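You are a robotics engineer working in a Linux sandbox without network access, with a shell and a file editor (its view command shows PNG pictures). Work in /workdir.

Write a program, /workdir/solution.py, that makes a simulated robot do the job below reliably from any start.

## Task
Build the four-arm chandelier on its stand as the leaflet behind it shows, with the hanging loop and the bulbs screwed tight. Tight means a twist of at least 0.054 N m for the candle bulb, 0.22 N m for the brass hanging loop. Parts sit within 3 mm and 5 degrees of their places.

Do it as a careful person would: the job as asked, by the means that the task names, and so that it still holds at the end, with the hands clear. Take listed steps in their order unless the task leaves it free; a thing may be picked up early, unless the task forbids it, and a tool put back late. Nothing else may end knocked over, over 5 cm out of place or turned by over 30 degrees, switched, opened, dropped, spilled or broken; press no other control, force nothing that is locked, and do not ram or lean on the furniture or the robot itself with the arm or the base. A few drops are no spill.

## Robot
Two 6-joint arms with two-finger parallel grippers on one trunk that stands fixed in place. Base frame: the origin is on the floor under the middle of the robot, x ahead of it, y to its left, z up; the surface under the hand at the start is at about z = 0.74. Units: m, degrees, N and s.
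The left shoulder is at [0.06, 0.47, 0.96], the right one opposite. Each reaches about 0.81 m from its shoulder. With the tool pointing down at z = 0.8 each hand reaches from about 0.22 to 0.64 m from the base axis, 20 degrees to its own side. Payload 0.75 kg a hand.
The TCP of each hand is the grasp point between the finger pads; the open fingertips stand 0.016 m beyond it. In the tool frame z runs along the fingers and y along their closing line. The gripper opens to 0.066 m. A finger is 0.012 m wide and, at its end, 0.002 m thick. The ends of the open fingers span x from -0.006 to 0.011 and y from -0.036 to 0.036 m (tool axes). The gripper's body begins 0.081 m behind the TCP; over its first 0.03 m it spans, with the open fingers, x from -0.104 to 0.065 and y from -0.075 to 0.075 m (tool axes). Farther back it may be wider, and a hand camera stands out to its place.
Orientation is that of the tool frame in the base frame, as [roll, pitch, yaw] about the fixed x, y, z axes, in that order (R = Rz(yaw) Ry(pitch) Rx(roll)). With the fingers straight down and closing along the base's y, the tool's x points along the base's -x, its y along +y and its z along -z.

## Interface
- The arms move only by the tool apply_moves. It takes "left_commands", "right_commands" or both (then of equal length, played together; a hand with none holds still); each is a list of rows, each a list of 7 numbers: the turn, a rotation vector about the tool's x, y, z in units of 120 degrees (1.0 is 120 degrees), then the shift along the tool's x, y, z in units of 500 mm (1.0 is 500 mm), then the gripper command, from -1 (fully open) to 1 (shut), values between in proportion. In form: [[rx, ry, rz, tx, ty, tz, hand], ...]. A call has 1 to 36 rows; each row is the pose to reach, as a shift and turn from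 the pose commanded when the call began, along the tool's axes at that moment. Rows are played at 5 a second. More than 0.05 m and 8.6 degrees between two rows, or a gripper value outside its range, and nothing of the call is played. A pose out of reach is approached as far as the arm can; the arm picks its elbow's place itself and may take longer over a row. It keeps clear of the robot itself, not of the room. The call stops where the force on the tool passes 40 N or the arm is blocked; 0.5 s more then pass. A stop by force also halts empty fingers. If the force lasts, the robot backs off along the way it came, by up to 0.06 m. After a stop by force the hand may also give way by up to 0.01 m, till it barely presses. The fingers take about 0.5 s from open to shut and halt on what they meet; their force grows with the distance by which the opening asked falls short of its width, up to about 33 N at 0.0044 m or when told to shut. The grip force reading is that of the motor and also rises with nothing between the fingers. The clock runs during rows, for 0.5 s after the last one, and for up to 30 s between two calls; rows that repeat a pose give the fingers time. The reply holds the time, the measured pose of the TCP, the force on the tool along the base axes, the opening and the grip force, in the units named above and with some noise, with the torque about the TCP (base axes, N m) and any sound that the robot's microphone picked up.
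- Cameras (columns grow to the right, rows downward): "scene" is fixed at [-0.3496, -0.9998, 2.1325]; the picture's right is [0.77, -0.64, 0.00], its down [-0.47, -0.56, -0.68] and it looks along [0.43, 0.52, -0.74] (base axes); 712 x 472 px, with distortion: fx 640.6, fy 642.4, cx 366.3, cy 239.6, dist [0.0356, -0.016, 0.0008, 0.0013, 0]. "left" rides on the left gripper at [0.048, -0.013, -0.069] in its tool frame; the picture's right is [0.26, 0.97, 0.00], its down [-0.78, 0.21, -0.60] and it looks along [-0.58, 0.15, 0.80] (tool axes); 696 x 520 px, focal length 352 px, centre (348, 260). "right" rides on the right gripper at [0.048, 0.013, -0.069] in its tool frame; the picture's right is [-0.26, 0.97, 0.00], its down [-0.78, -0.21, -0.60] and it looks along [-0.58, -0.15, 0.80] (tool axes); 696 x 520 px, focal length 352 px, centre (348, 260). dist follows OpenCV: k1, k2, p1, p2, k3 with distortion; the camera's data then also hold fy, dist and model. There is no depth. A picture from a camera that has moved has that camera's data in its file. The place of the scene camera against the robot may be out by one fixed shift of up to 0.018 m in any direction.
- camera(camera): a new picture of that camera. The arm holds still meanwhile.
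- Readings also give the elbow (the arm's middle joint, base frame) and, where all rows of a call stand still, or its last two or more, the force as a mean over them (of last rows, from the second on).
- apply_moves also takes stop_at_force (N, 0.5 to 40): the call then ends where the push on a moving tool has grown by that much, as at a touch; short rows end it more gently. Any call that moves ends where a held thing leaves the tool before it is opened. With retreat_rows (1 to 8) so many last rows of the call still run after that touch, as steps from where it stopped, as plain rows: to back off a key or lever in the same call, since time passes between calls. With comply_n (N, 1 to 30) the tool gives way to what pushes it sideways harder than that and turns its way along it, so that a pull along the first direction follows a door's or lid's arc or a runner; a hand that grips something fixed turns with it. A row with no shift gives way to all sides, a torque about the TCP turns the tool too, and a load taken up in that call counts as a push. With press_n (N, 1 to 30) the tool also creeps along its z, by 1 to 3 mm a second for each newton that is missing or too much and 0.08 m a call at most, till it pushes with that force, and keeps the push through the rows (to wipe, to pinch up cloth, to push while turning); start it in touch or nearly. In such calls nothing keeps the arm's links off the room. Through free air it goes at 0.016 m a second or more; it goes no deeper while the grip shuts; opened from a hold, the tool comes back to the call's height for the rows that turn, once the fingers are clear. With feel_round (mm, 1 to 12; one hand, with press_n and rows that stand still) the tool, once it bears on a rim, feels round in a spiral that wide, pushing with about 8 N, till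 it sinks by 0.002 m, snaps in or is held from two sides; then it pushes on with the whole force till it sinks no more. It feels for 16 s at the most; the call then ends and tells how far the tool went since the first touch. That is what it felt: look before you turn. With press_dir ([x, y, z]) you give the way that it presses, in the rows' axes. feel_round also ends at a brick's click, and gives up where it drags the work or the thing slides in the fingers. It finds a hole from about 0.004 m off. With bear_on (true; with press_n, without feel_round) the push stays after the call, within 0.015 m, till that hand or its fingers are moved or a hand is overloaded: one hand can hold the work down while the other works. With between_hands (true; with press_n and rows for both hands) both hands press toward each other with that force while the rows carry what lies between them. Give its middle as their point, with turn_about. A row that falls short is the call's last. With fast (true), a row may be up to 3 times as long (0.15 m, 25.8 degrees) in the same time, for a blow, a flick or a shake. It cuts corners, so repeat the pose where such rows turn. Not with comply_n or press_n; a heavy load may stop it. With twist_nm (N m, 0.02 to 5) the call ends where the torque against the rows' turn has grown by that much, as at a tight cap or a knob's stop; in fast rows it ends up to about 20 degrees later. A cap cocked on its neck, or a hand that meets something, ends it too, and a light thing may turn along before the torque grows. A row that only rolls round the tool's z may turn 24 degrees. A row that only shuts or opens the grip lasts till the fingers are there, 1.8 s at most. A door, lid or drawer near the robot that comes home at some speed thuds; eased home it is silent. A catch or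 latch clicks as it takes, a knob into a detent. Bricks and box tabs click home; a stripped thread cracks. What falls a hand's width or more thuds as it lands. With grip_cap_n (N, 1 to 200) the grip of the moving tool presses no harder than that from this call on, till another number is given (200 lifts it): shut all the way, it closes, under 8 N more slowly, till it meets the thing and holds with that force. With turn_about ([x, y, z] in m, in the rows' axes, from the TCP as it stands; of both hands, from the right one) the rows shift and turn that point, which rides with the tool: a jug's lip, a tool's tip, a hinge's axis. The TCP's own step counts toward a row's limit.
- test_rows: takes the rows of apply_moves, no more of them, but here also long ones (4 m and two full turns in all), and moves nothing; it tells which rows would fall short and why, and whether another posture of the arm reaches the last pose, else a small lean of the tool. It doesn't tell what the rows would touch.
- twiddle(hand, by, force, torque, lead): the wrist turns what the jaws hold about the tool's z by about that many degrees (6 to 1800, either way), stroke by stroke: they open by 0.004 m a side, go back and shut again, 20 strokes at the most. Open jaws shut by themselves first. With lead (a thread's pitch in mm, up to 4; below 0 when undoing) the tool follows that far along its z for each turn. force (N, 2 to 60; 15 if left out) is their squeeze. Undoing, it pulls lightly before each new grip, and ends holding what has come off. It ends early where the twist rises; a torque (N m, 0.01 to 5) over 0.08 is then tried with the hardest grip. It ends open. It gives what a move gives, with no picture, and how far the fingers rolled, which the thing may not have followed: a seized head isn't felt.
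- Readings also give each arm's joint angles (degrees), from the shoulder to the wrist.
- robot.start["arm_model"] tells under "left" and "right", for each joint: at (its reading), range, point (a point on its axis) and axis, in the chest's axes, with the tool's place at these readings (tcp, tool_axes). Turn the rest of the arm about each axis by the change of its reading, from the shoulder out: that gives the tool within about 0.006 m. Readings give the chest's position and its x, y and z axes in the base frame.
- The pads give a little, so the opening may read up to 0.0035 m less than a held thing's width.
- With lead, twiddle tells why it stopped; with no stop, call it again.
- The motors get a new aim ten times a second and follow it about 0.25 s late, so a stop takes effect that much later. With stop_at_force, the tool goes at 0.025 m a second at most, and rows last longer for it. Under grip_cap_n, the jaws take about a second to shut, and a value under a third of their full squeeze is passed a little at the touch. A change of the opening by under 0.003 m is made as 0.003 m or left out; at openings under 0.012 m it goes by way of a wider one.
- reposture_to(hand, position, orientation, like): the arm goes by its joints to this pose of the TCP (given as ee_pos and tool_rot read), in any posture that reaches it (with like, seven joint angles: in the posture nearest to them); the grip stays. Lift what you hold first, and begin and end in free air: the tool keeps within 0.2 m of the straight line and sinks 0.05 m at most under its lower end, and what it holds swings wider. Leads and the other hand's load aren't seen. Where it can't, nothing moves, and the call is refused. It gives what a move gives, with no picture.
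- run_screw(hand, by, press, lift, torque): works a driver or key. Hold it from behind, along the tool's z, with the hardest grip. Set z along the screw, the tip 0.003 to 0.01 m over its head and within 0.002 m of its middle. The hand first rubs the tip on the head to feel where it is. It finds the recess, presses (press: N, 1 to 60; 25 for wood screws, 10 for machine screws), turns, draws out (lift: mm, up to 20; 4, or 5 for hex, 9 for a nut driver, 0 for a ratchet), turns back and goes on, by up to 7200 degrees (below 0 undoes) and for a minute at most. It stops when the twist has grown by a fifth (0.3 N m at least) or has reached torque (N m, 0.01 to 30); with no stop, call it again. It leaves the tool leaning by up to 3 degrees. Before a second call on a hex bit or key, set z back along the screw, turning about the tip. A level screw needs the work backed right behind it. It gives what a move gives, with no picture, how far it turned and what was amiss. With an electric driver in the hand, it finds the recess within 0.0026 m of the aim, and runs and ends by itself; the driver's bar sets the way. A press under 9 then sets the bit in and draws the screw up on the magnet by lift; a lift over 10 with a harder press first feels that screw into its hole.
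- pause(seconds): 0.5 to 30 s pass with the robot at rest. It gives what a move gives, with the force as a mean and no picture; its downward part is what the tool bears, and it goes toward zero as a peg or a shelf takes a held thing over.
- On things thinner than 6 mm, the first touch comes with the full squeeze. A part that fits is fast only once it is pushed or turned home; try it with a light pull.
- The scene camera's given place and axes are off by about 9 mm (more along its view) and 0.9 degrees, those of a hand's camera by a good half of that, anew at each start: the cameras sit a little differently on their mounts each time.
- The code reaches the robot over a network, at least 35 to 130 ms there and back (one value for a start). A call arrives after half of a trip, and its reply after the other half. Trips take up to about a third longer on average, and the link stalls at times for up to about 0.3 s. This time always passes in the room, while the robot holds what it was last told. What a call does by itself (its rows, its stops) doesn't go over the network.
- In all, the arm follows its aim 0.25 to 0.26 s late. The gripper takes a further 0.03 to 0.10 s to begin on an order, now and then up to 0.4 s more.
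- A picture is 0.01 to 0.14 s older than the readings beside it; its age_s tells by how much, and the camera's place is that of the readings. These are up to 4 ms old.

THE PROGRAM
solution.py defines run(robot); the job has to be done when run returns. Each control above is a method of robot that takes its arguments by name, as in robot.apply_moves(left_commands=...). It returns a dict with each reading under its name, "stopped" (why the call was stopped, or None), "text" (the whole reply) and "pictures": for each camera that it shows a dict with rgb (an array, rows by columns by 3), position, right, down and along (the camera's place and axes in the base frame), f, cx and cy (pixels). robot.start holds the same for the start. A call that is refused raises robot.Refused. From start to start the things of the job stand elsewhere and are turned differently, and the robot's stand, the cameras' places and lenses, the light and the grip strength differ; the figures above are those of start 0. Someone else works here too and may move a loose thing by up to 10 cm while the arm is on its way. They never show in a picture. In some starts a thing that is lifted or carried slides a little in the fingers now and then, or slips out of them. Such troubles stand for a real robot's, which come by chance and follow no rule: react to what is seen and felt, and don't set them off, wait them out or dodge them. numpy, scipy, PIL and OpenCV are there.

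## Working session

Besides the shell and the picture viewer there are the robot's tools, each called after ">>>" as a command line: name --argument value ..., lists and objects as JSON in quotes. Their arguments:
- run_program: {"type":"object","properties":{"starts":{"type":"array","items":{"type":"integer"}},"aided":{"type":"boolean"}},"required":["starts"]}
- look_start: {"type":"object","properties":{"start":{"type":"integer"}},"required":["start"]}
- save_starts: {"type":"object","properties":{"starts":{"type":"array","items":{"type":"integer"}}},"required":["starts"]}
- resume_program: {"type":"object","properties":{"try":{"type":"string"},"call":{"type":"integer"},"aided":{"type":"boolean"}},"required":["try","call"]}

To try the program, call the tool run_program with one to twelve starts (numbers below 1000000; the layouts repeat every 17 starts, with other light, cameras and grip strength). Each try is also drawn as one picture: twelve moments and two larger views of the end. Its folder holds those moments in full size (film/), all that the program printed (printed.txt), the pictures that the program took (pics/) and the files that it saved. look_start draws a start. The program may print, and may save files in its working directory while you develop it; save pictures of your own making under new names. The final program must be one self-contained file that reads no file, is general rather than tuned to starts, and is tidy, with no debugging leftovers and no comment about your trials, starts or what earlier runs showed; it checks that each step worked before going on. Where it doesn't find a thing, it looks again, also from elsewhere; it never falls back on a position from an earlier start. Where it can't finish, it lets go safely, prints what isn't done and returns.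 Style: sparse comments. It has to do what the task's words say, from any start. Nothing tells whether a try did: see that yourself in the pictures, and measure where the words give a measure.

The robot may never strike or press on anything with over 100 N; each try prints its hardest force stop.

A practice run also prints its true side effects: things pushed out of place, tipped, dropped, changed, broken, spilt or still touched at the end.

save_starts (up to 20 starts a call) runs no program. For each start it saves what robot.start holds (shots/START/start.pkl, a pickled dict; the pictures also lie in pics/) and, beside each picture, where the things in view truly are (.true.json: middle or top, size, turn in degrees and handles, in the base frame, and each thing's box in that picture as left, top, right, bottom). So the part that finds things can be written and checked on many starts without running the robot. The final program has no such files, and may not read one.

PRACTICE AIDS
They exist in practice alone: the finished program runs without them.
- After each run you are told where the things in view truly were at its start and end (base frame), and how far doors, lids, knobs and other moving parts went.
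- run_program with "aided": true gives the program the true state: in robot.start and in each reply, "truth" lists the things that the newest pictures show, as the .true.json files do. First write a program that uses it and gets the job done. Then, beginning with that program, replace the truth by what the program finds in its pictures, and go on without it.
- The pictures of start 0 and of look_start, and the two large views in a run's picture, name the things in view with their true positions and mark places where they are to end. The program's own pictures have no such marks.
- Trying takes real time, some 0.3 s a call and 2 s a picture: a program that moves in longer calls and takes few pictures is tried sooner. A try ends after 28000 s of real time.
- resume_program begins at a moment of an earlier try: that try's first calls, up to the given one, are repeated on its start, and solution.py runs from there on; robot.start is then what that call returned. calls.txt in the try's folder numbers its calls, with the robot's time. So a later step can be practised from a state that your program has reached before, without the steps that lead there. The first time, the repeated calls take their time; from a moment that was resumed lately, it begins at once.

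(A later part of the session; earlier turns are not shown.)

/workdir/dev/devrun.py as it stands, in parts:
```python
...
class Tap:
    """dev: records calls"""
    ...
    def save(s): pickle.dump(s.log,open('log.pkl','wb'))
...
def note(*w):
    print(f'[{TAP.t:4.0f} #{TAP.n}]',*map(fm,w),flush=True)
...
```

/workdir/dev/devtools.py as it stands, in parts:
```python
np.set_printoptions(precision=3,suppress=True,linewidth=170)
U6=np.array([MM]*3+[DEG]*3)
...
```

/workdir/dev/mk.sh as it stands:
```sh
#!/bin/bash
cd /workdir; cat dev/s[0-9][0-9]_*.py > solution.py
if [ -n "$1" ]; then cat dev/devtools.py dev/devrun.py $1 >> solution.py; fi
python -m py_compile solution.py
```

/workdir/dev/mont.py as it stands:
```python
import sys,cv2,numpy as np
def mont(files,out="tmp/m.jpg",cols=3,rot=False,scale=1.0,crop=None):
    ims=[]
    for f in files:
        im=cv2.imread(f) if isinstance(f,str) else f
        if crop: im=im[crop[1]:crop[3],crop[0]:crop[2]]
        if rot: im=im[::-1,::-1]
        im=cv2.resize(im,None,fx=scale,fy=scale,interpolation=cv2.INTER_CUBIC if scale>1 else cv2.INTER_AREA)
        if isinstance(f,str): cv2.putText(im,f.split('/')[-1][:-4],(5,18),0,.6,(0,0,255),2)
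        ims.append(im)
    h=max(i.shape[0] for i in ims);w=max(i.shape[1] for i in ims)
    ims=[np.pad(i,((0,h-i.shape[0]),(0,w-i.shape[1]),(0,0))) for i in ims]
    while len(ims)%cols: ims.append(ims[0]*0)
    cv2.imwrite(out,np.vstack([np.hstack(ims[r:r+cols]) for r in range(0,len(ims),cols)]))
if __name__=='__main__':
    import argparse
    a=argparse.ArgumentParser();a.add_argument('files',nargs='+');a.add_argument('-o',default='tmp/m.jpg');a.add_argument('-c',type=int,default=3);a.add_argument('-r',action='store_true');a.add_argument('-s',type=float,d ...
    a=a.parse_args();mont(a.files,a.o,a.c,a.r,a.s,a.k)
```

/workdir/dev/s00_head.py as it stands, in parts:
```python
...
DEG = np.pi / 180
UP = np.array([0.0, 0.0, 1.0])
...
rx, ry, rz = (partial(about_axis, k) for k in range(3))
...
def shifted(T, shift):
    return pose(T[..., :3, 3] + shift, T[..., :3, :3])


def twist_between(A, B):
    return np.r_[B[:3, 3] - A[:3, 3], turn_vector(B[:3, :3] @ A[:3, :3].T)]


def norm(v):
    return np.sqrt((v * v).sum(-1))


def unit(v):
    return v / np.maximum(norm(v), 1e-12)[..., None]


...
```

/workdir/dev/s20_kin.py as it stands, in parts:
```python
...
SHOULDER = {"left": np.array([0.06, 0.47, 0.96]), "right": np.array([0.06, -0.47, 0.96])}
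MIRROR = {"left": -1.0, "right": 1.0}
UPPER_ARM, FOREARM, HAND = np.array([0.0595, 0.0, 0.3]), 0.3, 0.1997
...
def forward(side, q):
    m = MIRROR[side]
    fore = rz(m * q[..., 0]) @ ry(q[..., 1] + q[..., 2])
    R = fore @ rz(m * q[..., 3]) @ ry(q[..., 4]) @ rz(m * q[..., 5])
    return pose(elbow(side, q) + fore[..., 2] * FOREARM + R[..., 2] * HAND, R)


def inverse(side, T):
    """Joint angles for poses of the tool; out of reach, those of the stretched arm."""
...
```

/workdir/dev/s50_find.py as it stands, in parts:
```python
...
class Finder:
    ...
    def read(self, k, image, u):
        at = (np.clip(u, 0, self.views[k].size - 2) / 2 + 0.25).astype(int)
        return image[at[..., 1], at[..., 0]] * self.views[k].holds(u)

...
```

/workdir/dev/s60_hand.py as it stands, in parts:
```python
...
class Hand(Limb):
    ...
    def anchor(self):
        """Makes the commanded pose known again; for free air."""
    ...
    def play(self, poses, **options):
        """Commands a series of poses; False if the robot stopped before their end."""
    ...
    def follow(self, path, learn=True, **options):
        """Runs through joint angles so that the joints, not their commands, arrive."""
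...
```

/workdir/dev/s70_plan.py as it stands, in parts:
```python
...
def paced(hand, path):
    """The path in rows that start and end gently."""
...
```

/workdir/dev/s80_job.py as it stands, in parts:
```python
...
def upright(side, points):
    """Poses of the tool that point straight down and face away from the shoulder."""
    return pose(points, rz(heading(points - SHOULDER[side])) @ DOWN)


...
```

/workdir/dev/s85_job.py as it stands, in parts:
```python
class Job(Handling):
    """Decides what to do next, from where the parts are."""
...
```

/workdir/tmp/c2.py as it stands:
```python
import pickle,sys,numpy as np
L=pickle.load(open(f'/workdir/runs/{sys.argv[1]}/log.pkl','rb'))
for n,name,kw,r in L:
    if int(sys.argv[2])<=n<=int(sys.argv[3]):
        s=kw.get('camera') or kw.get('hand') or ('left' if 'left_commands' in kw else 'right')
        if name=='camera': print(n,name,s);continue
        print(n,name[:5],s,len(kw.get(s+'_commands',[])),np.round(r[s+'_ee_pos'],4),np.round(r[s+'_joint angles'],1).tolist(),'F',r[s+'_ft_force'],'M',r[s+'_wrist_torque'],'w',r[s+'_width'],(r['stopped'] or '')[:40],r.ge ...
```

View /workdir/tmp/m.png

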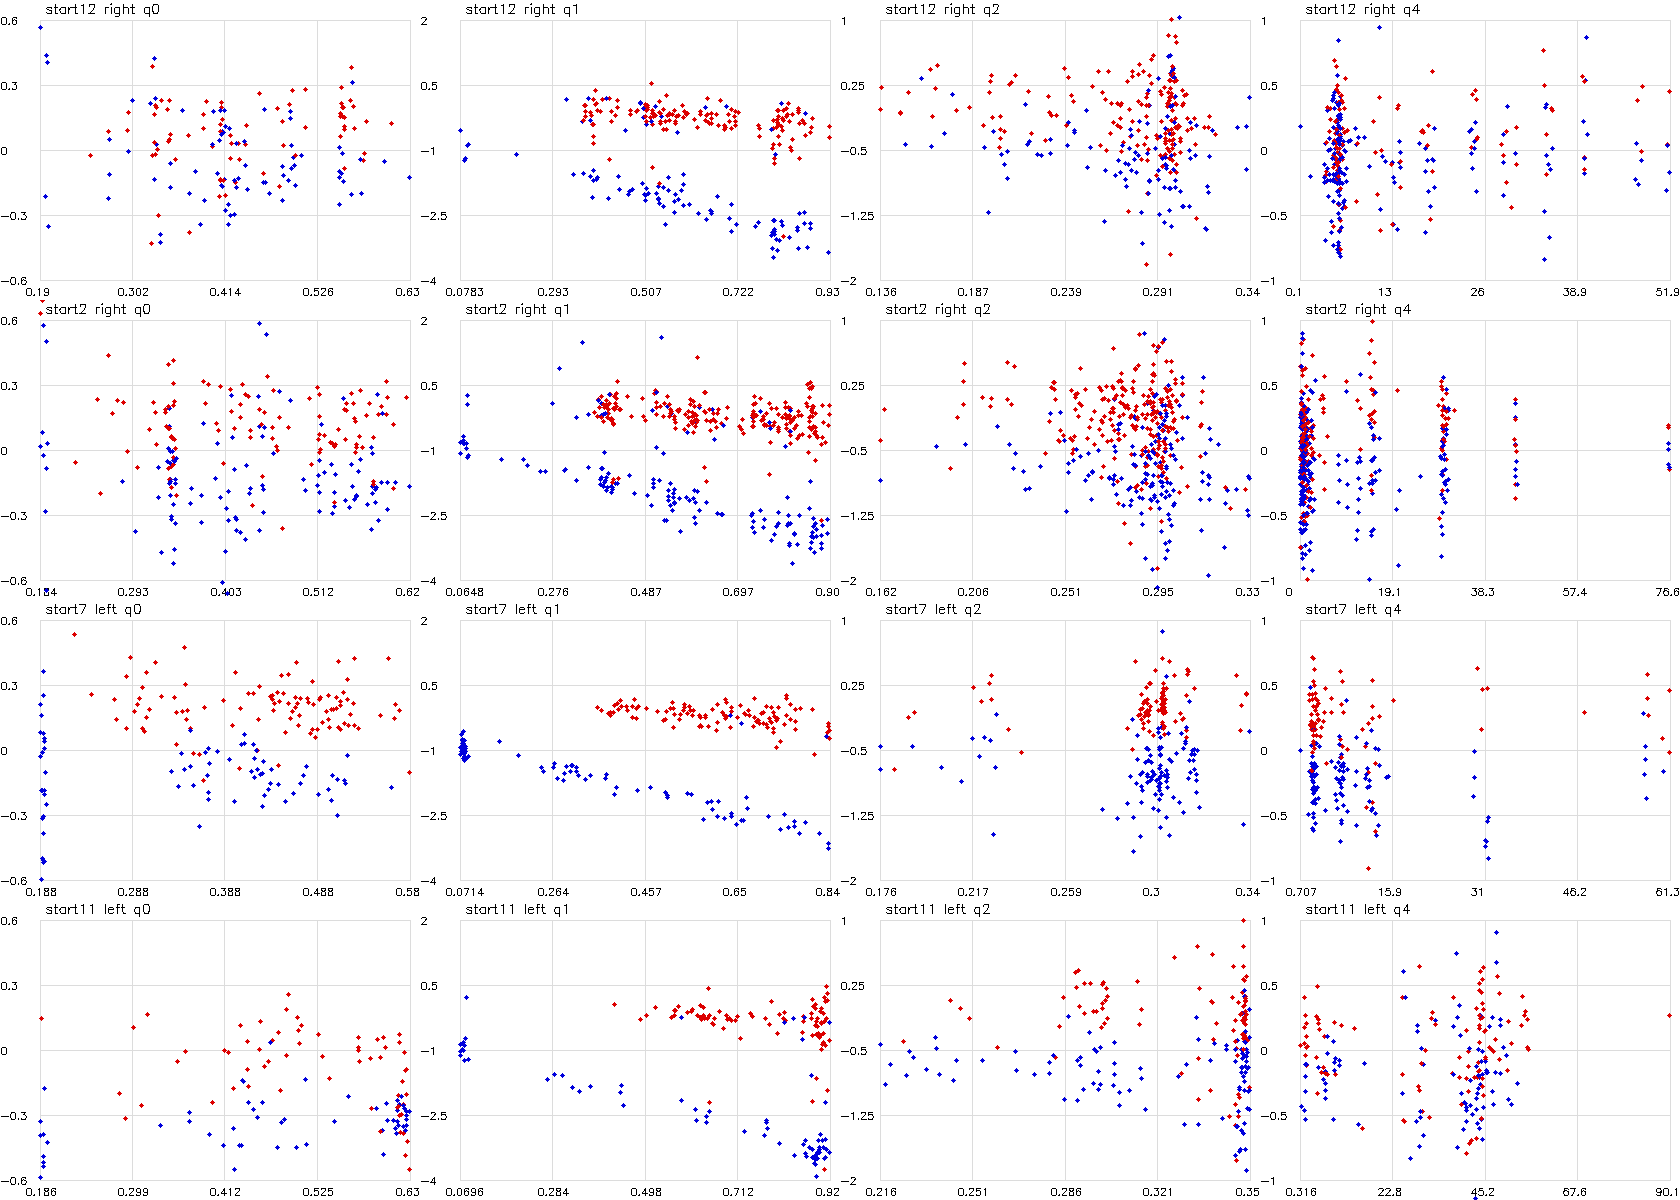

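```bash
cd /workdir; cat > tmp/f3.py <<'E'
exec(open('dev/lib.py').read())
R=pickle.load(open('tmp/fr.pkl','rb'))
for run,s,a,b in [('start12','right',375,412),('start16','left',113,123)]:
    for r in R:
        if r['run']==run and r['s']==s and a<=r['n']<=b:
            print(r['n'],len(r['cs']),'dc',(r['cs'][-1]-r['c0']).round(2)[:5],'dq',(r['q']-r['q0']).round(2)[:5],'e',(r['cs'][-1]-r['q']).round(2)[:5])
E
sed -i 's/precision=3,suppress=True,linewidth=170/precision=3,suppress=True,linewidth=200/' dev/devtools.py; python tmp/f3.py
```

```text
375 4 dc [-0.12  4.48  1.03  0.01 -3.52] dq [ 0.01  1.94  1.17  0.02 -3.38] e [ 0.1  -0.76  0.41  0.01 -0.42]
376 2 dc [-0.03  0.16  0.14 -0.01 -0.1 ] dq [-0.04  0.02  0.51  0.08 -0.36] e [ 0.11 -0.61  0.03 -0.08 -0.16]
377 2 dc [0. 0. 0. 0. 0.] dq [ 0.02  0.02 -0.   -0.1  -0.01] e [ 0.09 -0.63  0.03  0.03 -0.15]
378 6 dc [ 0.03 -4.99 -1.34 -0.04  3.68] dq [ 0.05 -2.61 -0.44 -0.05  3.22] e [ 0.07 -3.02 -0.87  0.03  0.31]
380 13 dc [  3.69 -38.48  43.51   0.84  -2.85] dq [  3.9  -41.5   43.14   0.91  -2.52] e [-0.14 -0.   -0.49 -0.04 -0.01]
382 4 dc [-0.49  1.42  1.68  0.14 -2.94] dq [-0.46  1.56  1.46  0.04 -2.95] e [-0.17 -0.14 -0.28  0.07 -0.  ]
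384 2 dc [-0.11  0.34 -0.14  0.1  -0.38] dq [-0.05  0.6   0.08 -0.06 -0.19] e [-0.23 -0.4  -0.5   0.23 -0.19]
385 2 dc [-0.06 -2.78 -0.21  0.08  0.09] dq [-0.37 -1.02 -0.1   0.44 -0.16] e [ 0.09 -2.15 -0.61 -0.13  0.06]
386 2 dc [ 0.38  2.68  0.26 -0.24  0.22] dq [ 0.33  0.69  0.1  -0.45 -0.1 ] e [ 0.14 -0.16 -0.46  0.07  0.39]
387 2 dc [-0.26  0.09 -0.26  0.18  0.17] dq [-0.02  0.29 -0.2   0.01  0.42] e [-0.1  -0.35 -0.52  0.25  0.14]
388 5 dc [ 0.13  0.96  1.89  0.08 -3.  ] dq [ 0.08  1.14  1.07  0.15 -2.42] e [-0.05 -0.54  0.29  0.18 -0.44]
389 7 dc [ 0.15  3.17  2.87  0.06 -6.04] dq [ 0.09  2.95  3.    0.09 -6.22] e [ 0.02 -0.32  0.17  0.15 -0.26]
390 4 dc [ 0.03 -1.16 -0.68 -0.12  0.38] dq [ 0.19 -0.05  0.01 -0.12  0.01] e [-0.14 -1.43 -0.52  0.15  0.12]
391 5 dc [-0.07 -5.44 -4.52 -0.26  8.65] dq [-0.12 -5.03 -3.82 -0.06  8.22] e [-0.09 -1.84 -1.22 -0.05  0.55]
393 15 dc [-37.88  17.09   3.25  -0.88 -16.31] dq [-37.84  15.72   2.13  -0.84 -16.15] e [-0.13 -0.48 -0.1  -0.09  0.38]
395 5 dc [ 0.35  5.31  1.26 -0.26 -7.13] dq [ 0.19  5.16  0.81 -0.31 -6.4 ] e [ 0.03 -0.33  0.35 -0.04 -0.36]
396 2 dc [-0.28  0.09  0.2   0.1  -0.1 ] dq [-0.1   0.15  0.27  0.   -0.23] e [-0.15 -0.38  0.28  0.06 -0.23]
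397 2 dc [ 0.02 -1.57  0.11  0.    0.24] dq [-0.03  0.01  0.04  0.   -0.04] e [-0.11 -1.96  0.35  0.06  0.05]
398 2 dc [ 0.07 -0.12  0.09  0.    0.07] dq [ 0.05  0.01  0.18 -0.04  0.11] e [-0.09 -2.08  0.26  0.1   0.01]
399 2 dc [ 0. -0.  0.  0. -0.] dq [-0.   -0.03  0.03 -0.    0.  ] e [-0.08 -2.06  0.23  0.1   0.01]
400 6 dc [-0.07 -4.33 -1.03 -0.09  4.15] dq [-0.19 -3.93 -0.25  0.07  3.93] e [ 0.03 -2.46 -0.55 -0.05  0.23]
402 22 dc [ 50.32  18.11 -61.2    0.24  45.33] dq [ 50.19  15.75 -60.37   0.17  45.14] e [ 0.16 -0.09 -1.38  0.02  0.42]
404 3 dc [ 0.04  0.3   3.91 -0.5  -3.11] dq [ 0.08  1.09  1.71 -0.49 -1.87] e [ 0.12 -0.88  0.82  0.01 -0.82]
405 2 dc [-0.12 -2.39  0.2   0.12 -0.16] dq [-0.05 -0.05 -0.3   0.1  -0.09] e [ 0.05 -3.23  1.32  0.02 -0.89]
407 2 dc [ 0.16 -0.19  0.39 -0.19 -0.37] dq [ 0.3  -0.33  1.32 -0.33 -0.95] e [-0.09 -3.08  0.38  0.16 -0.32]
408 2 dc [-0.23 -0.18 -1.44  0.13  0.72] dq [-0.08 -0.05 -1.4   0.28  0.82] e [-0.24 -3.21  0.34  0.01 -0.42]
409 2 dc [-0.07 -0.14  1.37 -0.08 -0.7 ] dq [-0.02 -0.14  0.71 -0.19 -0.35] e [-0.29 -3.21  1.01  0.11 -0.77]
410 2 dc [-0.06  0.68  0.2   0.05 -0.12] dq [-0.21 -0.12  0.9   0.23 -0.58] e [-0.14 -2.42  0.31 -0.06 -0.31]
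411 5 dc [ 0.25  1.95  2.46 -0.05 -2.61] dq [ 0.13  0.22  3.04 -0.18 -3.03] e [-0.02 -0.69 -0.27  0.06  0.12]
412 6 dc [ 0.01  0.99  5.06  0.03 -6.05] dq [ 0.01  0.38  5.1   0.   -6.08] e [-0.02 -0.09 -0.31  0.09  0.14]
114 4 dc [-0.35 -2.3   1.57  0.11 -0.78] dq [-0.15 -0.23  1.46  0.02 -0.79] e [-0.2  -2.95 -0.26  0.09 -0.2 ]
116 2 dc [ 0.4  -0.07  1.39  0.1  -2.11] dq [ 0.08 -0.27  1.7   0.18 -2.6 ] e [ 0.12 -2.75 -0.57  0.    0.28]
117 2 dc [-0.05 -0.32 -0.69 -0.07  0.39] dq [ 0.01 -0.41 -0.56  0.01  0.43] e [ 0.06 -2.66 -0.7  -0.08  0.24]
119 2 dc [ 0.12  2.17  0.71 -0.2  -0.62] dq [ 0.04  0.04  0.57 -0.26 -0.51] e [ 0.13 -0.53 -0.56 -0.02  0.13]
120 2 dc [-0.08  0.09 -0.48  0.09  0.26] dq [ 0.01  0.14 -0.38 -0.    0.24] e [ 0.05 -0.59 -0.66  0.08  0.16]
121 2 dc [-0.03 -1.51  0.34  0.01 -0.13] dq [ 0.03 -0.01 -0.07  0.14  0.25] e [-0.01 -2.08 -0.25 -0.06 -0.22]
122 2 dc [-0.11  0.15  0.12 -0.06 -0.14] dq [-0.04  0.09  0.03 -0.05 -0.25] e [-0.08 -2.02 -0.17 -0.06 -0.12]
123 6 dc [ 0.03  1.8   1.92  0.   -2.37] dq [-0.35 -0.    2.14 -0.34 -2.07] e [ 0.3  -0.22 -0.39  0.28 -0.42]
```

```bash
cd /workdir; cat > tmp/f4.py <<'E'
exec(open('dev/lib.py').read())
R=pickle.load(open('tmp/fr.pkl','rb'))
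S=[r for r in R if len(r['cs'])>=4 and r['w']>.02]
def feats(r):
    q=r['q'];s=r['s'];T=forward(s,q);reach=norm((T[:3,3]-T[:3,2]*.1-SHOULDER[s])[:2]);el=(ry(q[1])@UPPER_ARM)[0]
    return reach+el,reach-el
good=[]
for r in S:
    cs=np.vstack([r['c0'],r['cs']]);d=cs[-1]-cs[max(len(cs)-5,0)];dq=r['q']-r['q0']
    if (np.abs(d[[1,2,4]])>.8).all() and (np.sign(d)==np.sign(dq))[[1,2,4]].all() and (np.abs(dq[[1,2,4]])>.8).all(): r['sg']=np.sign(d);r['d']=d;r['last']=cs[-1]-cs[-3];good.append(r)
print(len(good))
E_=np.array([r['cs'][-1]-r['q'] for r in good]);sg=np.array([r['sg'] for r in good]);F=np.array([feats(r) for r in good]);Q=np.array([r['q'] for r in good])
res=E_.copy()
for j in range(6):
    x=F[:,0] if j==1 else F[:,1] if j==2 else 0*F[:,0]
    A=np.c_[x*0+1,x,sg[:,j],sg[:,j]*x];w=np.ones(len(A))
    for _ in range(6):
        c=np.linalg.lstsq(A*w[:,None],E_[:,j]*w,rcond=None)[0];res[:,j]=E_[:,j]-A@c;w=1/np.sqrt(1+(res[:,j]/.3)**2)
    print(j,c,'mad',1.48*np.median(abs(res[:,j])))
ok=(np.abs(res)<1.5).all(1)
print(np.corrcoef(res[ok].T))
D=np.array([twist_between(forward(r['s'],r['q']),forward(r['s'],r['q']+e)) for r,e in zip(good,res)])
H=rz(-np.array([MIRROR[r['s']]*r['q'][0] for r in good]));D=np.c_[np.einsum('nij,nj->ni',H,D[:,:3])*1000,np.einsum('nij,nj->ni',H,D[:,3:])/DEG]
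print('cart sd',D[ok].std(0));print(np.corrcoef(D[ok].T))
for lo,hi in((20,55),(55,80),(80,105),(105,140)):
    m=ok&(Q[:,2]>lo)&(Q[:,2]<hi);print(lo,m.sum(),res[m].std(0),D[m].std(0))
for run in sorted({(r['run'],r['s']) for r in good}):
    m=ok&np.array([(r['run'],r['s'])==run for r in good])
    if m.sum()>20: print(run,m.sum(),D[m].mean(0).round(2),D[m].std(0).round(2))
E
python tmp/f4.py
```

```text
968
0 [0.006 0.    0.143 0.   ] mad 0.1305623729478095
1 [-0.314 -1.621  0.486  0.98 ] mad 0.1896725508489932
2 [-0.084 -0.956  0.155  0.89 ] mad 0.2630909680903361
3 [0.003 0.    0.123 0.   ] mad 0.1535205900195063
4 [0.007 0.    0.207 0.   ] mad 0.23080014586950426
5 [0.009 0.    0.193 0.   ] mad 0.21598681810177667
[[ 1.    -0.091  0.015 -0.175  0.078  0.561]
 [-0.091  1.    -0.628  0.153  0.276 -0.199]
 [ 0.015 -0.628  1.    -0.044 -0.737  0.076]
 [-0.175  0.153 -0.044  1.    -0.018 -0.45 ]
 [ 0.078  0.276 -0.737 -0.018  1.     0.016]
 [ 0.561 -0.199  0.076 -0.45   0.016  1.   ]]
cart sd [0.956 1.204 1.341 0.16  0.206 0.189]
[[ 1.    -0.041  0.08  -0.132 -0.223 -0.138]
 [-0.041  1.    -0.072  0.331  0.113  0.321]
 [ 0.08  -0.072  1.     0.074 -0.561 -0.005]
 [-0.132  0.331  0.074  1.     0.01   0.024]
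 [-0.223  0.113 -0.561  0.01   1.     0.03 ]
 [-0.138  0.321 -0.005  0.024  0.03   1.   ]]
20 134 [0.116 0.275 0.484 0.186 0.332 0.185] [0.998 1.078 1.31  0.17  0.235 0.178]
55 270 [0.135 0.227 0.358 0.182 0.275 0.212] [0.924 1.306 1.336 0.158 0.182 0.174]
80 261 [0.171 0.205 0.243 0.201 0.224 0.231] [0.884 1.369 1.236 0.164 0.18  0.195]
105 294 [0.247 0.268 0.206 0.192 0.214 0.32 ] [1.02  0.966 1.402 0.151 0.226 0.2  ]
('start10', 'right') 21 [ 0.1  -0.01  0.25  0.02 -0.03  0.  ] [0.66 0.51 0.5  0.14 0.17 0.13]
('start11', 'left') 38 [ 0.27  0.97  0.18 -0.09 -0.08  0.13] [0.52 0.81 0.77 0.17 0.2  0.16]
('start11', 'right') 47 [-0.19 -0.05 -0.36 -0.02  0.03  0.01] [0.76 0.6  1.03 0.13 0.25 0.19]
('start12', 'right') 53 [ 0.31  0.07 -0.15  0.01  0.04 -0.04] [0.84 1.04 1.33 0.16 0.18 0.19]
('start16', 'left') 34 [ 0.43 -0.05  0.43  0.   -0.01  0.02] [0.64 0.55 0.57 0.12 0.15 0.13]
('start16', 'right') 23 [-0.   -0.02 -0.15 -0.01 -0.07 -0.01] [0.69 0.39 0.55 0.11 0.15 0.13]
('start2', 'left') 40 [-0.17 -0.48  0.96  0.01 -0.06 -0.1 ] [1.01 1.02 1.45 0.14 0.18 0.17]
('start2', 'right') 106 [ 0.08  0.11 -0.37  0.03  0.06 -0.02] [1.19 1.79 1.88 0.18 0.26 0.27]
('start3', 'right') 34 [ 0.22 -0.2   0.12  0.03 -0.02 -0.06] [0.64 0.79 0.9  0.14 0.17 0.15]
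('start4', 'left') 63 [-1.08 -0.1   1.68  0.2  -0.12  0.14] [1.1  1.06 1.26 0.18 0.16 0.16]
('start4', 'right') 93 [-0.27 -0.22 -0.34 -0.03  0.03  0.01] [1.01 1.76 1.76 0.18 0.29 0.18]
('start5', 'left') 22 [ 0.01 -0.13  0.17 -0.02 -0.01  0.  ] [0.74 0.77 0.78 0.11 0.13 0.17]
('start5', 'right') 25 [-0.03  0.02  0.25  0.01 -0.01 -0.01] [0.89 0.71 0.57 0.13 0.14 0.14]
('start6', 'right') 37 [ 0.22 -0.3   0.33 -0.01 -0.02  0.01] [0.63 0.51 0.75 0.11 0.12 0.16]
('start7', 'left') 82 [ 0.16 -0.2  -0.15 -0.    0.02 -0.06] [0.75 0.88 0.73 0.11 0.11 0.16]
('start7', 'right') 119 [ 0.    0.01 -0.17  0.    0.03  0.02] [0.7  0.67 0.64 0.12 0.12 0.14]
('start8', 'left') 25 [ 0.2  -0.02  0.13  0.01  0.01 -0.02] [0.94 0.75 1.94 0.17 0.25 0.2 ]
('start8', 'right') 33 [-0.04 -0.33 -0.39 -0.01  0.07 -0.01] [1.08 0.72 1.5  0.14 0.18 0.14]
```

```bash
cd /workdir; cat > tmp/f5.py <<'E'
exec(open('dev/lib.py').read())
R=pickle.load(open('tmp/fr.pkl','rb'))
for runs in (['start2','start4','start12'],['start7','start16','start5','start6']):
    print(runs)
    S=[r for r in R if r['run'] in runs]
    step=np.array([norm(twist_between(forward(r['s'],r['c0']),forward(r['s'],r['cs'][-1]))[:3]) for r in S])*1000
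    turn_=np.array([norm(twist_between(forward(r['s'],r['c0']),forward(r['s'],r['cs'][-1]))[3:]) for r in S])/DEG
    dq=np.array([r['q']-r['q0'] for r in S]);dc=np.array([r['cs'][-1]-r['c0'] for r in S])
    m=(step<.01)&(turn_<.01);print('still',m.sum(),1.48*np.median(abs(dq[m]),0),dq[m].std(0))
    m=(step<.01)&(turn_>30);print('roll',m.sum(),1.48*np.median(abs(dq[m]),0),dq[m].std(0)[:5])
    for lo,hi in((.01,1),(1,2),(2,4),(4,8),(8,16),(16,32),(32,64),(64,999)):
        m=(step>lo)&(step<hi);x=(dq-dc)[m];print(lo,hi,m.sum(),1.48*np.median(abs(x-np.median(x,0)),0))
E
python tmp/f5.py; cat > tmp/f6.py <<'E'
exec(open('dev/lib.py').read())
R=pickle.load(open('tmp/fr.pkl','rb'))
for r in R:
    if r['run']=='start2' and r['s']=='right' and 330<=r['n']<=385:
        print(r['n'],len(r['cs']),'dc',(r['cs'][-1]-r['c0']).round(2),'dq',(r['q']-r['q0']).round(2)[:5],'e',(r['cs'][-1]-r['q']).round(2),r['w'])
E
python tmp/f6.py | head -32
```

```text
['start2', 'start4', 'start12']
still 181 [0.032 0.047 0.093 0.095 0.122 0.437] [0.059 0.103 0.174 0.141 0.186 0.447]
roll 79 [  0.068   0.072   0.095   0.14    0.182 265.599] [0.101 0.096 0.163 0.144 0.193]
0.01 1 18 [0.057 0.137 0.232 0.164 0.266 0.152]
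1 2 38 [0.127 0.184 0.241 0.164 0.26  0.207]
2 4 112 [0.148 0.264 0.402 0.159 0.222 0.231]
4 8 130 [0.24  0.468 0.493 0.18  0.298 0.241]
8 16 196 [0.185 1.251 0.418 0.209 0.296 0.286]
16 32 283 [0.185 2.245 0.55  0.224 0.362 0.263]
32 64 258 [0.175 1.211 0.56  0.221 0.354 0.279]
64 999 509 [0.349 1.535 0.79  0.313 0.469 0.522]
['start7', 'start16', 'start5', 'start6']
still 55 [0.04  0.05  0.086 0.11  0.096 0.092] [0.06  0.064 0.164 0.146 0.186 0.188]
roll 0 [nan nan nan nan nan nan] [nan nan nan nan nan]
0.01 1 3 [0.07  0.282 0.499 0.166 0.244 0.248]
1 2 20 [0.066 0.233 0.291 0.187 0.11  0.2  ]
2 4 26 [0.077 0.192 0.407 0.075 0.222 0.127]
4 8 32 [0.124 0.38  0.512 0.158 0.244 0.176]
8 16 72 [0.177 0.969 0.534 0.197 0.349 0.248]
16 32 87 [0.209 2.286 0.572 0.227 0.475 0.335]
32 64 134 [0.192 1.414 0.7   0.223 0.422 0.282]
64 999 641 [0.295 1.527 0.855 0.331 0.449 0.535]
333 19 dc [ 36.43  89.32 -76.48   0.11 -12.32  98.46] dq [ 36.27  88.75 -74.65   0.14 -13.13] e [-0.16  0.41 -2.08  0.05  0.65  0.17] 0.0438
335 5 dc [ 0.44  3.88  2.1  -0.03 -4.98 -0.58] dq [ 0.22  4.29  0.97  0.02 -4.65] e [ 0.06 -0.   -0.95  0.01  0.31 -0.3 ] 0.0438
336 2 dc [-0.42 -2.99 -0.67 -0.02  0.34  0.15] dq [-0.18 -0.11 -0.85  0.02  0.55] e [-0.18 -2.88 -0.77 -0.03  0.1   0.03] 0.0438
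337 2 dc [ 0.38 -0.16  0.82 -0.02 -0.2   0.33] dq [ 0.1  -0.45  0.53 -0.1  -0.06] e [ 0.1  -2.59 -0.47  0.05 -0.04  0.23] 0.0438
338 2 dc [-0.26  2.91 -0.69  0.1  -0.02 -0.21] dq [ 0.01  0.77 -0.29  0.28 -0.12] e [-0.17 -0.45 -0.88 -0.13  0.06 -0.  ] 0.0438
339 2 dc [ 0.  0.  0. -0.  0.  0.] dq [-0.    0.06 -0.09 -0.    0.03] e [-0.17 -0.51 -0.79 -0.13  0.04 -0.  ] 0.0438
340 5 dc [-0.05 -6.03 -2.31  0.07  6.17  0.01] dq [ 0.03 -3.56 -2.73 -0.19  5.91] e [-0.24 -2.99 -0.37  0.12  0.29  0.  ] 0.0438
341 16 dc [  6.48 -36.27  50.1   -6.57 -28.   -77.14] dq [  6.24 -37.06  49.91  -6.53 -27.54] e [-0.   -2.21 -0.17  0.08 -0.17  0.07] 0.0658
343 12 dc [  9.26  31.06 -50.61  -9.52  35.17  66.93] dq [  9.1   29.51 -50.3   -9.2   34.91] e [ 0.16 -0.66 -0.48 -0.24  0.09  0.05] 0.0658
345 28 dc [ -11.89   -6.77    3.16    0.86   -1.41 -192.36] dq [-11.69  -4.74   3.39   0.65  -1.4 ] e [-0.04 -2.69 -0.7  -0.03  0.08 -0.07] 0.0658
347 30 dc [ -3.55  13.03   0.18  14.6   -7.7  193.74] dq [-3.23  9.84  1.34 14.73 -8.52] e [-0.37  0.51 -1.86 -0.16  0.9  -0.01] 0.0438
349 4 dc [-0.27  1.3   0.6   0.46 -2.18 -0.62] dq [-0.44  2.06 -0.2   0.33 -1.17] e [-0.2  -0.26 -1.07 -0.03 -0.11 -0.12] 0.0438
350 2 dc [ 0.26 -1.87 -0.14 -0.22 -0.02  0.32] dq [ 0.01 -0.11 -0.18 -0.22 -0.41] e [ 0.05 -2.02 -1.03 -0.03  0.27  0.14] 0.0438
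351 4 dc [ 0.    4.43  1.04  0.17 -3.31 -0.06] dq [-0.04  2.41  0.71  0.   -3.02] e [ 0.09 -0.   -0.69  0.14 -0.01  0.12] 0.0438
352 2 dc [ 0.12  0.19 -0.2   0.03  0.06  0.05] dq [ 0.    0.33  0.06  0.01 -0.09] e [ 0.21 -0.14 -0.96  0.16  0.13  0.18] 0.0438
353 2 dc [ 0.03 -2.46 -0.09  0.02  0.07  0.01] dq [ 0.08 -0.87  1.23  0.1  -0.66] e [ 0.16 -1.73 -2.28  0.09  0.86  0.14] 0.0438
354 2 dc [-0.26  2.47 -0.22 -0.07  0.22 -0.05] dq [ 0.01  0.96 -1.27  0.12  0.81] e [-0.1  -0.22 -1.23 -0.09  0.27  0.12] 0.0438
355 2 dc [0. 0. 0. 0. 0. 0.] dq [-0.01  0.1  -0.17 -0.   -0.03] e [-0.09 -0.33 -1.06 -0.09  0.31  0.13] 0.0326
356 6 dc [ 0.18 -4.3  -0.87  0.03  3.18 -0.01] dq [ 0.03 -2.28  0.11 -0.09  2.67] e [ 0.06 -2.36 -2.04  0.03  0.82  0.06] 0.0326
358 15 dc [-19.35 -37.47  34.07   0.91   5.47 -22.37] dq [-19.4  -39.51  32.43   0.75   6.68] e [ 0.11 -0.32 -0.4   0.19 -0.4   0.27] 0.0326
360 4 dc [ 0.    0.47  2.64  0.62 -2.68 -0.65] dq [-0.09  0.36  2.32  0.66 -2.96] e [ 0.2  -0.21 -0.08  0.15 -0.12  0.16] 0.0326
361 2 dc [ 0.13  0.07  0.2  -0.15  0.09  0.33] dq [ 0.16  0.15 -0.02 -0.07  0.05] e [ 0.17 -0.3   0.14  0.07 -0.08  0.42] 0.0326
362 2 dc [-0.27 -1.95  0.2   0.07 -0.11 -0.01] dq [-0.03 -0.04  0.67  0.08 -0.29] e [-0.07 -2.2  -0.33  0.06  0.09 -0.04] 0.0326
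364 2 dc [-0.1   0.95  0.48  0.19 -0.52 -0.51] dq [-0.   -0.05  0.22  0.26 -0.27] e [-0.17 -1.2  -0.06 -0.01 -0.16  0.01] 0.0326
365 2 dc [-0.06  0.67  0.14 -0.23  0.1   0.13] dq [ 0.04  0.02  0.2  -0.26 -0.11] e [-0.26 -0.55 -0.13  0.02  0.05 -0.13] 0.0326
366 2 dc [-0.07 -0.22 -0.18  0.22  0.16 -0.17] dq [-0.03  0.02 -0.03  0.06  0.14] e [-0.31 -0.78 -0.28  0.18  0.07 -0.26] 0.0326
367 2 dc [-0.06 -0.22  0.11 -0.02 -0.21 -0.07] dq [-0.1  -0.02  0.05 -0.   -0.03] e [-0.27 -0.99 -0.22  0.15 -0.12 -0.23] 0.0326
368 6 dc [ 0.05  1.43  2.06  0.04 -2.64 -0.12] dq [ 0.01  0.76  1.72  0.34 -2.46] e [-0.23 -0.31  0.12 -0.14 -0.3  -0.12] 0.0326
369 6 dc [-0.09  1.77  3.66 -0.18 -5.43 -0.17] dq [ 0.01  1.43  3.34  0.12 -4.95] e [-0.32  0.03  0.44 -0.44 -0.77 -0.  ] 0.0326
370 4 dc [ 0.27 -1.29 -1.01  0.46  0.91  0.02] dq [-0.11  0.01  0.02 -0.23 -0.01] e [ 0.05 -1.28 -0.59  0.26  0.14  0.06] 0.0446
371 5 dc [-0.5  -3.38 -6.67 -0.35  8.84  0.14] dq [-0.5  -2.72 -6.09 -0.09  8.59] e [ 0.06 -1.94 -1.17 -0.01  0.39  0.11] 0.0446
373 12 dc [-17.25 -50.44  39.36  -1.81  11.5  -65.7 ] dq [-17.76 -51.53  38.25  -1.68  11.84] e [ 0.58 -0.84 -0.07 -0.14  0.05  0.49] 0.0446
numpy/_core/fromnumeric.py:3860: RuntimeWarning: Mean of empty slice.
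  return _methods._mean(a, axis=axis, dtype=dtype,
numpy/_core/_methods.py:136: RuntimeWarning: invalid value encountered in divide
  ret = um.true_divide(
numpy/_core/_methods.py:222: RuntimeWarning: Degrees of freedom <= 0 for slice
  ret = _var(a, axis=axis, dtype=dtype, out=out, ddof=ddof,
numpy/_core/_methods.py:180: RuntimeWarning: invalid value encountered in divide
  arrmean = um.true_divide(arrmean, div, out=arrmean,
numpy/_core/_methods.py:211: RuntimeWarning: invalid value encountered in divide
  ret = um.true_divide(
```

```bash
cd /workdir; sed -i 's/^    print(f.\[{TAP.t:4.0f} #{TAP.n}\].,\*map(fm,w),flush=True)/    with open("log.txt","a") as f: print(f"[{TAP.t:4.0f} #{TAP.n}]",*map(fm,w),file=f)/' dev/devrun.py; grep -n "log.txt" dev/devrun.py; cat > tmp/e.py <<'E'
def run(robot):
    global TAP
    TAP=Tap(robot);job=Job(TAP);h=job.right;h.anchor()
    T=upright('right',np.array([.53,-.25,1.0]))
    h.follow(paced(h,np.linspace(h.q,inverse('right',T),20)));T=h.command
    out=unit((T[:3,3]-SHOULDER['right'])*[1,1,0]);side=np.cross(UP,out)
    def go(d,tag):
        h.play([shifted(h.command,d)]);note(tag,(h.command[:3,3]-T[:3,3])*1000+0j,twist_between(h.command,forward('right',h.q)),inverse('right',h.command)-h.q+0j)
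    for k in range(14): go(-UP*.002,'dn')
    for k in range(4): go(UP*.028,'UP');go(-UP*.028,'DN')
    for k in range(4): go(UP*0,'still')
    for k in range(12): go(side*.0015,'side')
    for k in range(3): go(-side*.018,'BACK');go(side*.018,'SIDE')
    for k in range(12): go(out*.0015,'out')
    for k in range(3): go(-out*.018,'IN');go(out*.018,'OUT')
    TAP.save()
E
dev/mk.sh tmp/e.py
```

```text
25:    with open("log.txt","a") as f: print(f"[{TAP.t:4.0f} #{TAP.n}]",*map(fm,w),file=f)
```

>>> run_program --starts '[2]'

```text
start 2: the program ran to its end; ended at 53 s after 64 calls; force stops 0; side effects: none; picture: runs/024_start2/film.png
truly, at the start (base frame, m): brass chandelier body middle [0.586, -0.065, 0.848], turned -142.0 degrees; curved brass arm middle [0.431, 0.257, 0.793], turned -90.0 degrees; brass drip pan middle [0.391, -0.165, 0.759], turned -151.0 degrees; ivory candle sleeve middle [0.632, -0.342, 0.772], turned 95.0 degrees; curved brass arm middle [0.506, 0.257, 0.793], turned -90.0 degrees; brass drip pan middle [0.394, -0.474, 0.747], turned -56.0 degrees; ivory candle sleeve middle [0.684, -0.476, 0.753], turned -175.0 degrees; curved brass arm middle [0.581, 0.257, 0.793], turned -90.0 degrees; brass drip pan middle [0.58, -0.24, 0.759], turned -90.0 degrees; ivory candle sleeve middle [0.684, -0.321, 0.772], turned -59.0 degrees; curved brass arm middle [0.654, 0.257, 0.793], turned -90.0 degrees; brass drip pan middle [0.677, -0.254, 0.759], turned 2.0 degrees; ivory candle sleeve middle [0.598, -0.476, 0.753], turned 0.0 degrees; brass clamping plate middle [0.407, 0.105, 0.758], turned 112.0 degrees; teal baluster middle [0.505, 0.13, 0.778], turned -90.0 degrees; amber bead middle [0.594, 0.107, 0.767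], turned -68.0 degrees
truly, at the end (base frame, m): brass chandelier body middle [0.586, -0.065, 0.848], turned -142.0 degrees; curved brass arm middle [0.431, 0.257, 0.793], turned -90.0 degrees; brass drip pan middle [0.391, -0.165, 0.759], turned -151.0 degrees; ivory candle sleeve middle [0.632, -0.342, 0.772], turned 95.0 degrees; curved brass arm middle [0.506, 0.257, 0.793], turned -90.0 degrees; brass drip pan middle [0.394, -0.474, 0.747], turned -56.0 degrees; ivory candle sleeve middle [0.684, -0.476, 0.753], turned -175.0 degrees; curved brass arm middle [0.581, 0.257, 0.793], turned -90.0 degrees; brass drip pan middle [0.58, -0.24, 0.759], turned -90.0 degrees; ivory candle sleeve middle [0.684, -0.321, 0.772], turned -59.0 degrees; curved brass arm middle [0.654, 0.257, 0.793], turned -90.0 degrees; brass drip pan middle [0.677, -0.254, 0.759], turned 2.0 degrees; ivory candle sleeve middle [0.598, -0.476, 0.753], turned 0.0 degrees; brass clamping plate middle [0.407, 0.105, 0.758], turned 112.0 degrees; teal baluster middle [0.505, 0.13, 0.778], turned -90.0 degrees; amber bead middle [0.594, 0.107, 0.767], turned -68.0 degrees
```

```bash
cd /workdir; cut -d']' -f2- runs/024_start2/log.txt | sed 's/  */ /g' | cut -c1-120; python tmp/c2.py 024_start2 20 20
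```

```text
 dn [ 0. 0. -2.] [-2.7 2.2 -6.6 -0.6 0.9 -0.1] [-0.43 -0.47 -0.44 0.21 -0.14 -0.46]
 dn [ 0. 0. -4.] [-2. 2.2 -4.7 -0.6 0.8 -0.1] [-0.39 -0.61 0.17 0.21 -0.51 -0.43]
 dn [ 0. 0. -6.] [-1.6 2.1 -6. -0.6 0.8 -0.1] [-0.37 -0.68 0.04 0.21 -0.31 -0.4 ]
 dn [ 0. 0. -8.] [-1.3 2.1 -5. -0.6 0.8 -0.1] [-0.35 -0.79 0.42 0.21 -0.58 -0.39]
 dn [ 0. 0. -10.] [-1.1 2.1 -5.1 -0.6 0.7 -0.1] [-0.34 -0.74 0.32 0.21 -0.43 -0.38]
 dn [ 0. 0. -12.] [-0.7 2.1 -4.7 -0.6 0.7 -0.1] [-0.32 -0.86 0.59 0.21 -0.59 -0.37]
 dn [ 0. 0. -14.] [-0.7 2.2 -4.2 -0.6 0.7 -0.1] [-0.33 -0.88 0.73 0.21 -0.7 -0.38]
 dn [ 0. 0. -16.] [-0.6 2.2 -4.8 -0.6 0.7 -0.1] [-0.33 -0.9 0.64 0.21 -0.6 -0.37]
 dn [ 0. 0. -18.] [-0.2 1.9 -5.4 -0.6 0.7 -0.1] [-0.28 -0.96 0.64 0.21 -0.53 -0.33]
 dn [ 0. 0. -20.] [-0.6 1.5 -7. -0.6 0.9 -0.1] [-0.26 -1. 0.4 0.21 -0.45 -0.31]
 dn [ 0. 0. -22.] [-0.5 1.5 -6.9 -0.6 0.9 -0.1] [-0.25 -1.03 0.47 0.21 -0.49 -0.3 ]
 dn [ 0. 0. -24.] [-1.1 1.4 -7.9 -0.7 1. -0.1] [-0.27 -0.96 0.17 0.21 -0.36 -0.32]
 dn [ 0. 0. -26.] [-0.1 1.5 -6.5 -0.6 0.8 -0.1] [-0.24 -1.04 0.57 0.21 -0.48 -0.29]
 dn [ 0. 0. -28.] [-0.1 1.4 -5.6 -0.6 0.8 -0.1] [-0.23 -1.04 0.73 0.21 -0.65 -0.28]
 UP [0. 0. 0.] [-1.2 0.6 -8.7 -0.6 0.9 -0.1] [-0.2 -0.61 -0.6 0.21 0.16 -0.23]
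 DN [ 0. 0. -28.] [-0.1 0.7 -6.5 -0.6 0.8 -0.1] [-0.16 -0.95 0.42 0.21 -0.41 -0.21]
 UP [0. 0. 0.] [ -1.5 -1.7 -15.5 -0.8 1.3 -0.1] [ 0.02 -0.61 -1.91 0.21 0.97 -0.02]
 DN [ 0. 0. -28.] [ -0.6 -2.4 -11.9 -0.8 1.2 -0.1] [ 0.13 -0.96 -0.6 0.21 0.11 0.07]
 UP [0. 0. 0.] [ -0.9 -2.4 -14. -0.8 1.2 -0.1] [ 0.12 -0.61 -1.63 0.21 0.78 0.08]
 DN [ 0. 0. -28.] [ -0.2 -2.2 -11.3 -0.8 1.1 -0.1] [ 0.13 -0.99 -0.44 0.21 0.08 0.07]
 UP [0. 0. 0.] [ -0.9 -2.4 -16.3 -0.8 1.2 -0.1] [ 0.12 -0.56 -2.14 0.21 1.25 0.08]
 DN [ 0. 0. -28.] [ -0.8 -2.4 -13.8 -0.8 1.3 -0.1] [ 0.12 -1.02 -0.86 0.21 0.33 0.06]
 still [ 0. 0. -28.] [ -0.9 -2.7 -14.9 -0.9 1.4 -0.1] [ 0.15 -1.06 -1. 0.21 0.41 0.09]
 still [ 0. 0. -28.] [ -0.9 -2.7 -15.1 -0.9 1.4 -0.1] [ 0.15 -1.06 -1.04 0.21 0.45 0.09]
 still [ 0. 0. -28.] [ -1. -2.7 -15.2 -0.9 1.4 -0.1] [ 0.14 -1.04 -1.1 0.21 0.49 0.08]
 still [ 0. 0. -28.] [ -1. -2.8 -15.3 -0.9 1.4 -0.1] [ 0.15 -1.03 -1.13 0.21 0.51 0.09]
 side [ -0.63 1.36 -28. ] [ -0.4 -4. -15.3 -0.9 1.4 -0.1] [ 0.3 -1.02 -1.16 0.21 0.52 0.24]
 side [ -1.27 2.72 -28. ] [ -0.8 -2.9 -14.4 -0.8 1.3 -0.1] [ 0.17 -0.96 -1.09 0.21 0.5 0.11]
 side [ -1.9 4.08 -28. ] [ -1. -2.7 -14.1 -0.8 1.3 -0.1] [ 0.14 -0.94 -1.06 0.2 0.45 0.08]
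 side [ -2.53 5.44 -28. ] [ -0.6 -2.3 -13.7 -0.8 1.3 -0.1] [ 0.13 -1.05 -0.79 0.2 0.29 0.07]
 side [ -3.16 6.8 -28. ] [ -0.9 -2.3 -13.2 -0.9 1.3 -0.1] [ 0.07 -0.99 -0.8 0.29 0.24 0.01]
 side [ -3.8 8.16 -28. ] [ -0.8 -1.8 -12.9 -0.9 1.3 -0.1] [ 0.04 -1.07 -0.6 0.29 0.12 -0.02]
 side [ -4.43 9.52 -28. ] [ -1.2 -1.9 -12.8 -0.9 1.3 -0.1] [ 0.02 -0.95 -0.79 0.28 0.19 -0.04]
 side [ -5.06 10.88 -28. ] [ -0.7 -2.2 -11.9 -0.9 1.2 -0.1] [ 0.07 -0.95 -0.62 0.28 0.11 0.01]
 side [ -5.7 12.24 -28. ] [ 0.5 -2.5 -10.2 -0.9 1.1 -0.1] [ 0.17 -1.1 -0.03 0.28 -0.22 0.11]
 side [ -6.33 13.6 -28. ] [ 1. -3.3 -10.3 -0.9 1.1 -0.1] [ 0.26 -1.12 -0.03 0.27 -0.21 0.21]
 side [ -6.96 14.96 -28. ] [ 0.2 -2.4 -10.3 -0.9 1.1 -0.1] [ 0.15 -1.03 -0.17 0.27 -0.15 0.09]
 side [ -7.6 16.32 -28. ] [ -0.2 -1.9 -10.3 -0.9 1.1 -0.1] [ 0.08 -1.01 -0.21 0.27 -0.14 0.02]
 BACK [ -0. 0. -28.] [ -2.2 2.5 -11.4 -0.9 1.2 -0.1] [-0.47 -1.13 -0.21 0.31 -0.11 -0.53]
 SIDE [ -7.6 16.32 -28. ] [ -0.6 -1.7 -11.4 -0.9 1.2 -0.1] [ 0.04 -1.03 -0.38 0.26 -0.05 -0.02]
 BACK [ -0. 0. -28.] [ -1.2 1.2 -10.8 -0.8 1. -0.1] [-0.29 -1.03 -0.26 0.31 0.05 -0.35]
 SIDE [ -7.6 16.32 -28. ] [ -0.2 -1.4 -11. -0.8 1. -0.1] [ 0.03 -0.98 -0.4 0.27 0.12 -0.03]
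 BACK [ -0. 0. -28.] [-0.8 2.4 -8.8 -0.8 0.9 -0.1] [-0.4 -1.17 0.35 0.31 -0.34 -0.45]
 SIDE [ -7.6 16.32 -28. ] [ 1. -1.8 -8.4 -0.7 0.8 -0.1] [ 0.12 -1.02 0.17 0.28 -0.21 0.07]
 out [ -6.24 16.95 -28. ] [-0. -1.1 -7.5 -0.6 0.8 -0.1] [ 0.04 -0.75 -0.13 0.18 -0.08 -0.01]
 out [ -4.88 17.58 -28. ] [ 0.3 -0.5 -8.1 -0.5 0.8 -0.1] [ 0.03 -0.91 0.05 0.08 -0.09 -0.02]
 out [ -3.52 18.22 -28. ] [-0.1 -0.8 -7.6 -0.5 0.9 -0.1] [ 0.05 -0.88 0.09 0.08 -0.27 -0.01]
 out [ -2.16 18.85 -28. ] [-0.3 -0.8 -6.9 -0.5 0.8 -0.1] [ 0.04 -0.71 -0.06 0.08 -0.18 -0.02]
 out [ -0.8 19.48 -28. ] [-0.8 -1. -7. -0.5 0.8 -0.1] [ 0.03 -0.58 -0.32 0.08 -0.06 -0.03]
 out [ 0.56 20.12 -28. ] [-1.1 -0.8 -7.6 -0.5 0.8 -0.1] [-0.01 -0.5 -0.57 0.08 0.11 -0.06]
 out [ 1.92 20.75 -28. ] [-0.7 -0.4 -7. -0.5 0.8 -0.1] [-0.02 -0.66 -0.16 0.08 -0.13 -0.07]
 out [ 3.28 21.38 -28. ] [-1. -0.9 -7.7 -0.5 0.8 -0.1] [ 0.01 -0.53 -0.53 0.08 0.11 -0.05]
 out [ 4.64 22.02 -28. ] [-0.6 -0.4 -7.3 -0.5 0.8 -0.1] [-0.02 -0.68 -0.17 0.08 -0.1 -0.07]
 out [ 6. 22.65 -28. ] [-1.2 -0.6 -8.1 -0.5 0.9 -0.1] [-0.03 -0.59 -0.49 0.08 0.03 -0.08]
 out [ 7.36 23.28 -28. ] [-1.6 -0.9 -8.5 -0.5 0.9 -0.1] [-0.03 -0.41 -0.88 0.08 0.24 -0.08]
 out [ 8.72 23.91 -28. ] [-1.4 -0.6 -7.8 -0.5 0.8 -0.1] [-0.04 -0.41 -0.74 0.08 0.2 -0.09]
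 IN [ -7.6 16.32 -28. ] [ 1. -0. -24.8 -1.3 2.6 -0.1] [ 0.05 -3.12 0.71 0.01 -0.53 -0.01]
 OUT [ 8.72 23.91 -28. ] [-2. -1.2 -8.3 -0.5 0.9 -0.1] [-0.01 -0.26 -1.12 0.08 0.32 -0.06]
 IN [ -7.6 16.32 -28. ] [ 1.1 -0.1 -24.8 -1.3 2.6 -0.1] [ 0.06 -3.14 0.73 0.01 -0.54 0.01]
 OUT [ 8.72 23.91 -28. ] [-1.1 -0.5 -6.8 -0.5 0.9 -0.1] [-0.03 -0.65 -0.13 0.08 -0.27 -0.08]
 IN [ -7.6 16.32 -28. ] [ 2.2 0.7 -24.6 -1.3 2.6 -0.1] [ 0.04 -3.5 1.42 0.01 -0.86 -0.02]
 OUT [ 8.72 23.91 -28. ] [-1.2 -0.1 -6.7 -0.5 0.9 -0.1] [-0.04 -0.68 -0.06 -0.02 -0.31 -0.1 ]
20 apply right 1 [ 0.5323 -0.2523  0.9654] [24.8, 35.3, 0.0, 55.7, -0.2, 89.5, -0.2] F [11.0, 6.7, 4.8] M [-0.06, 0.29, -0.02] w 0.066  
```

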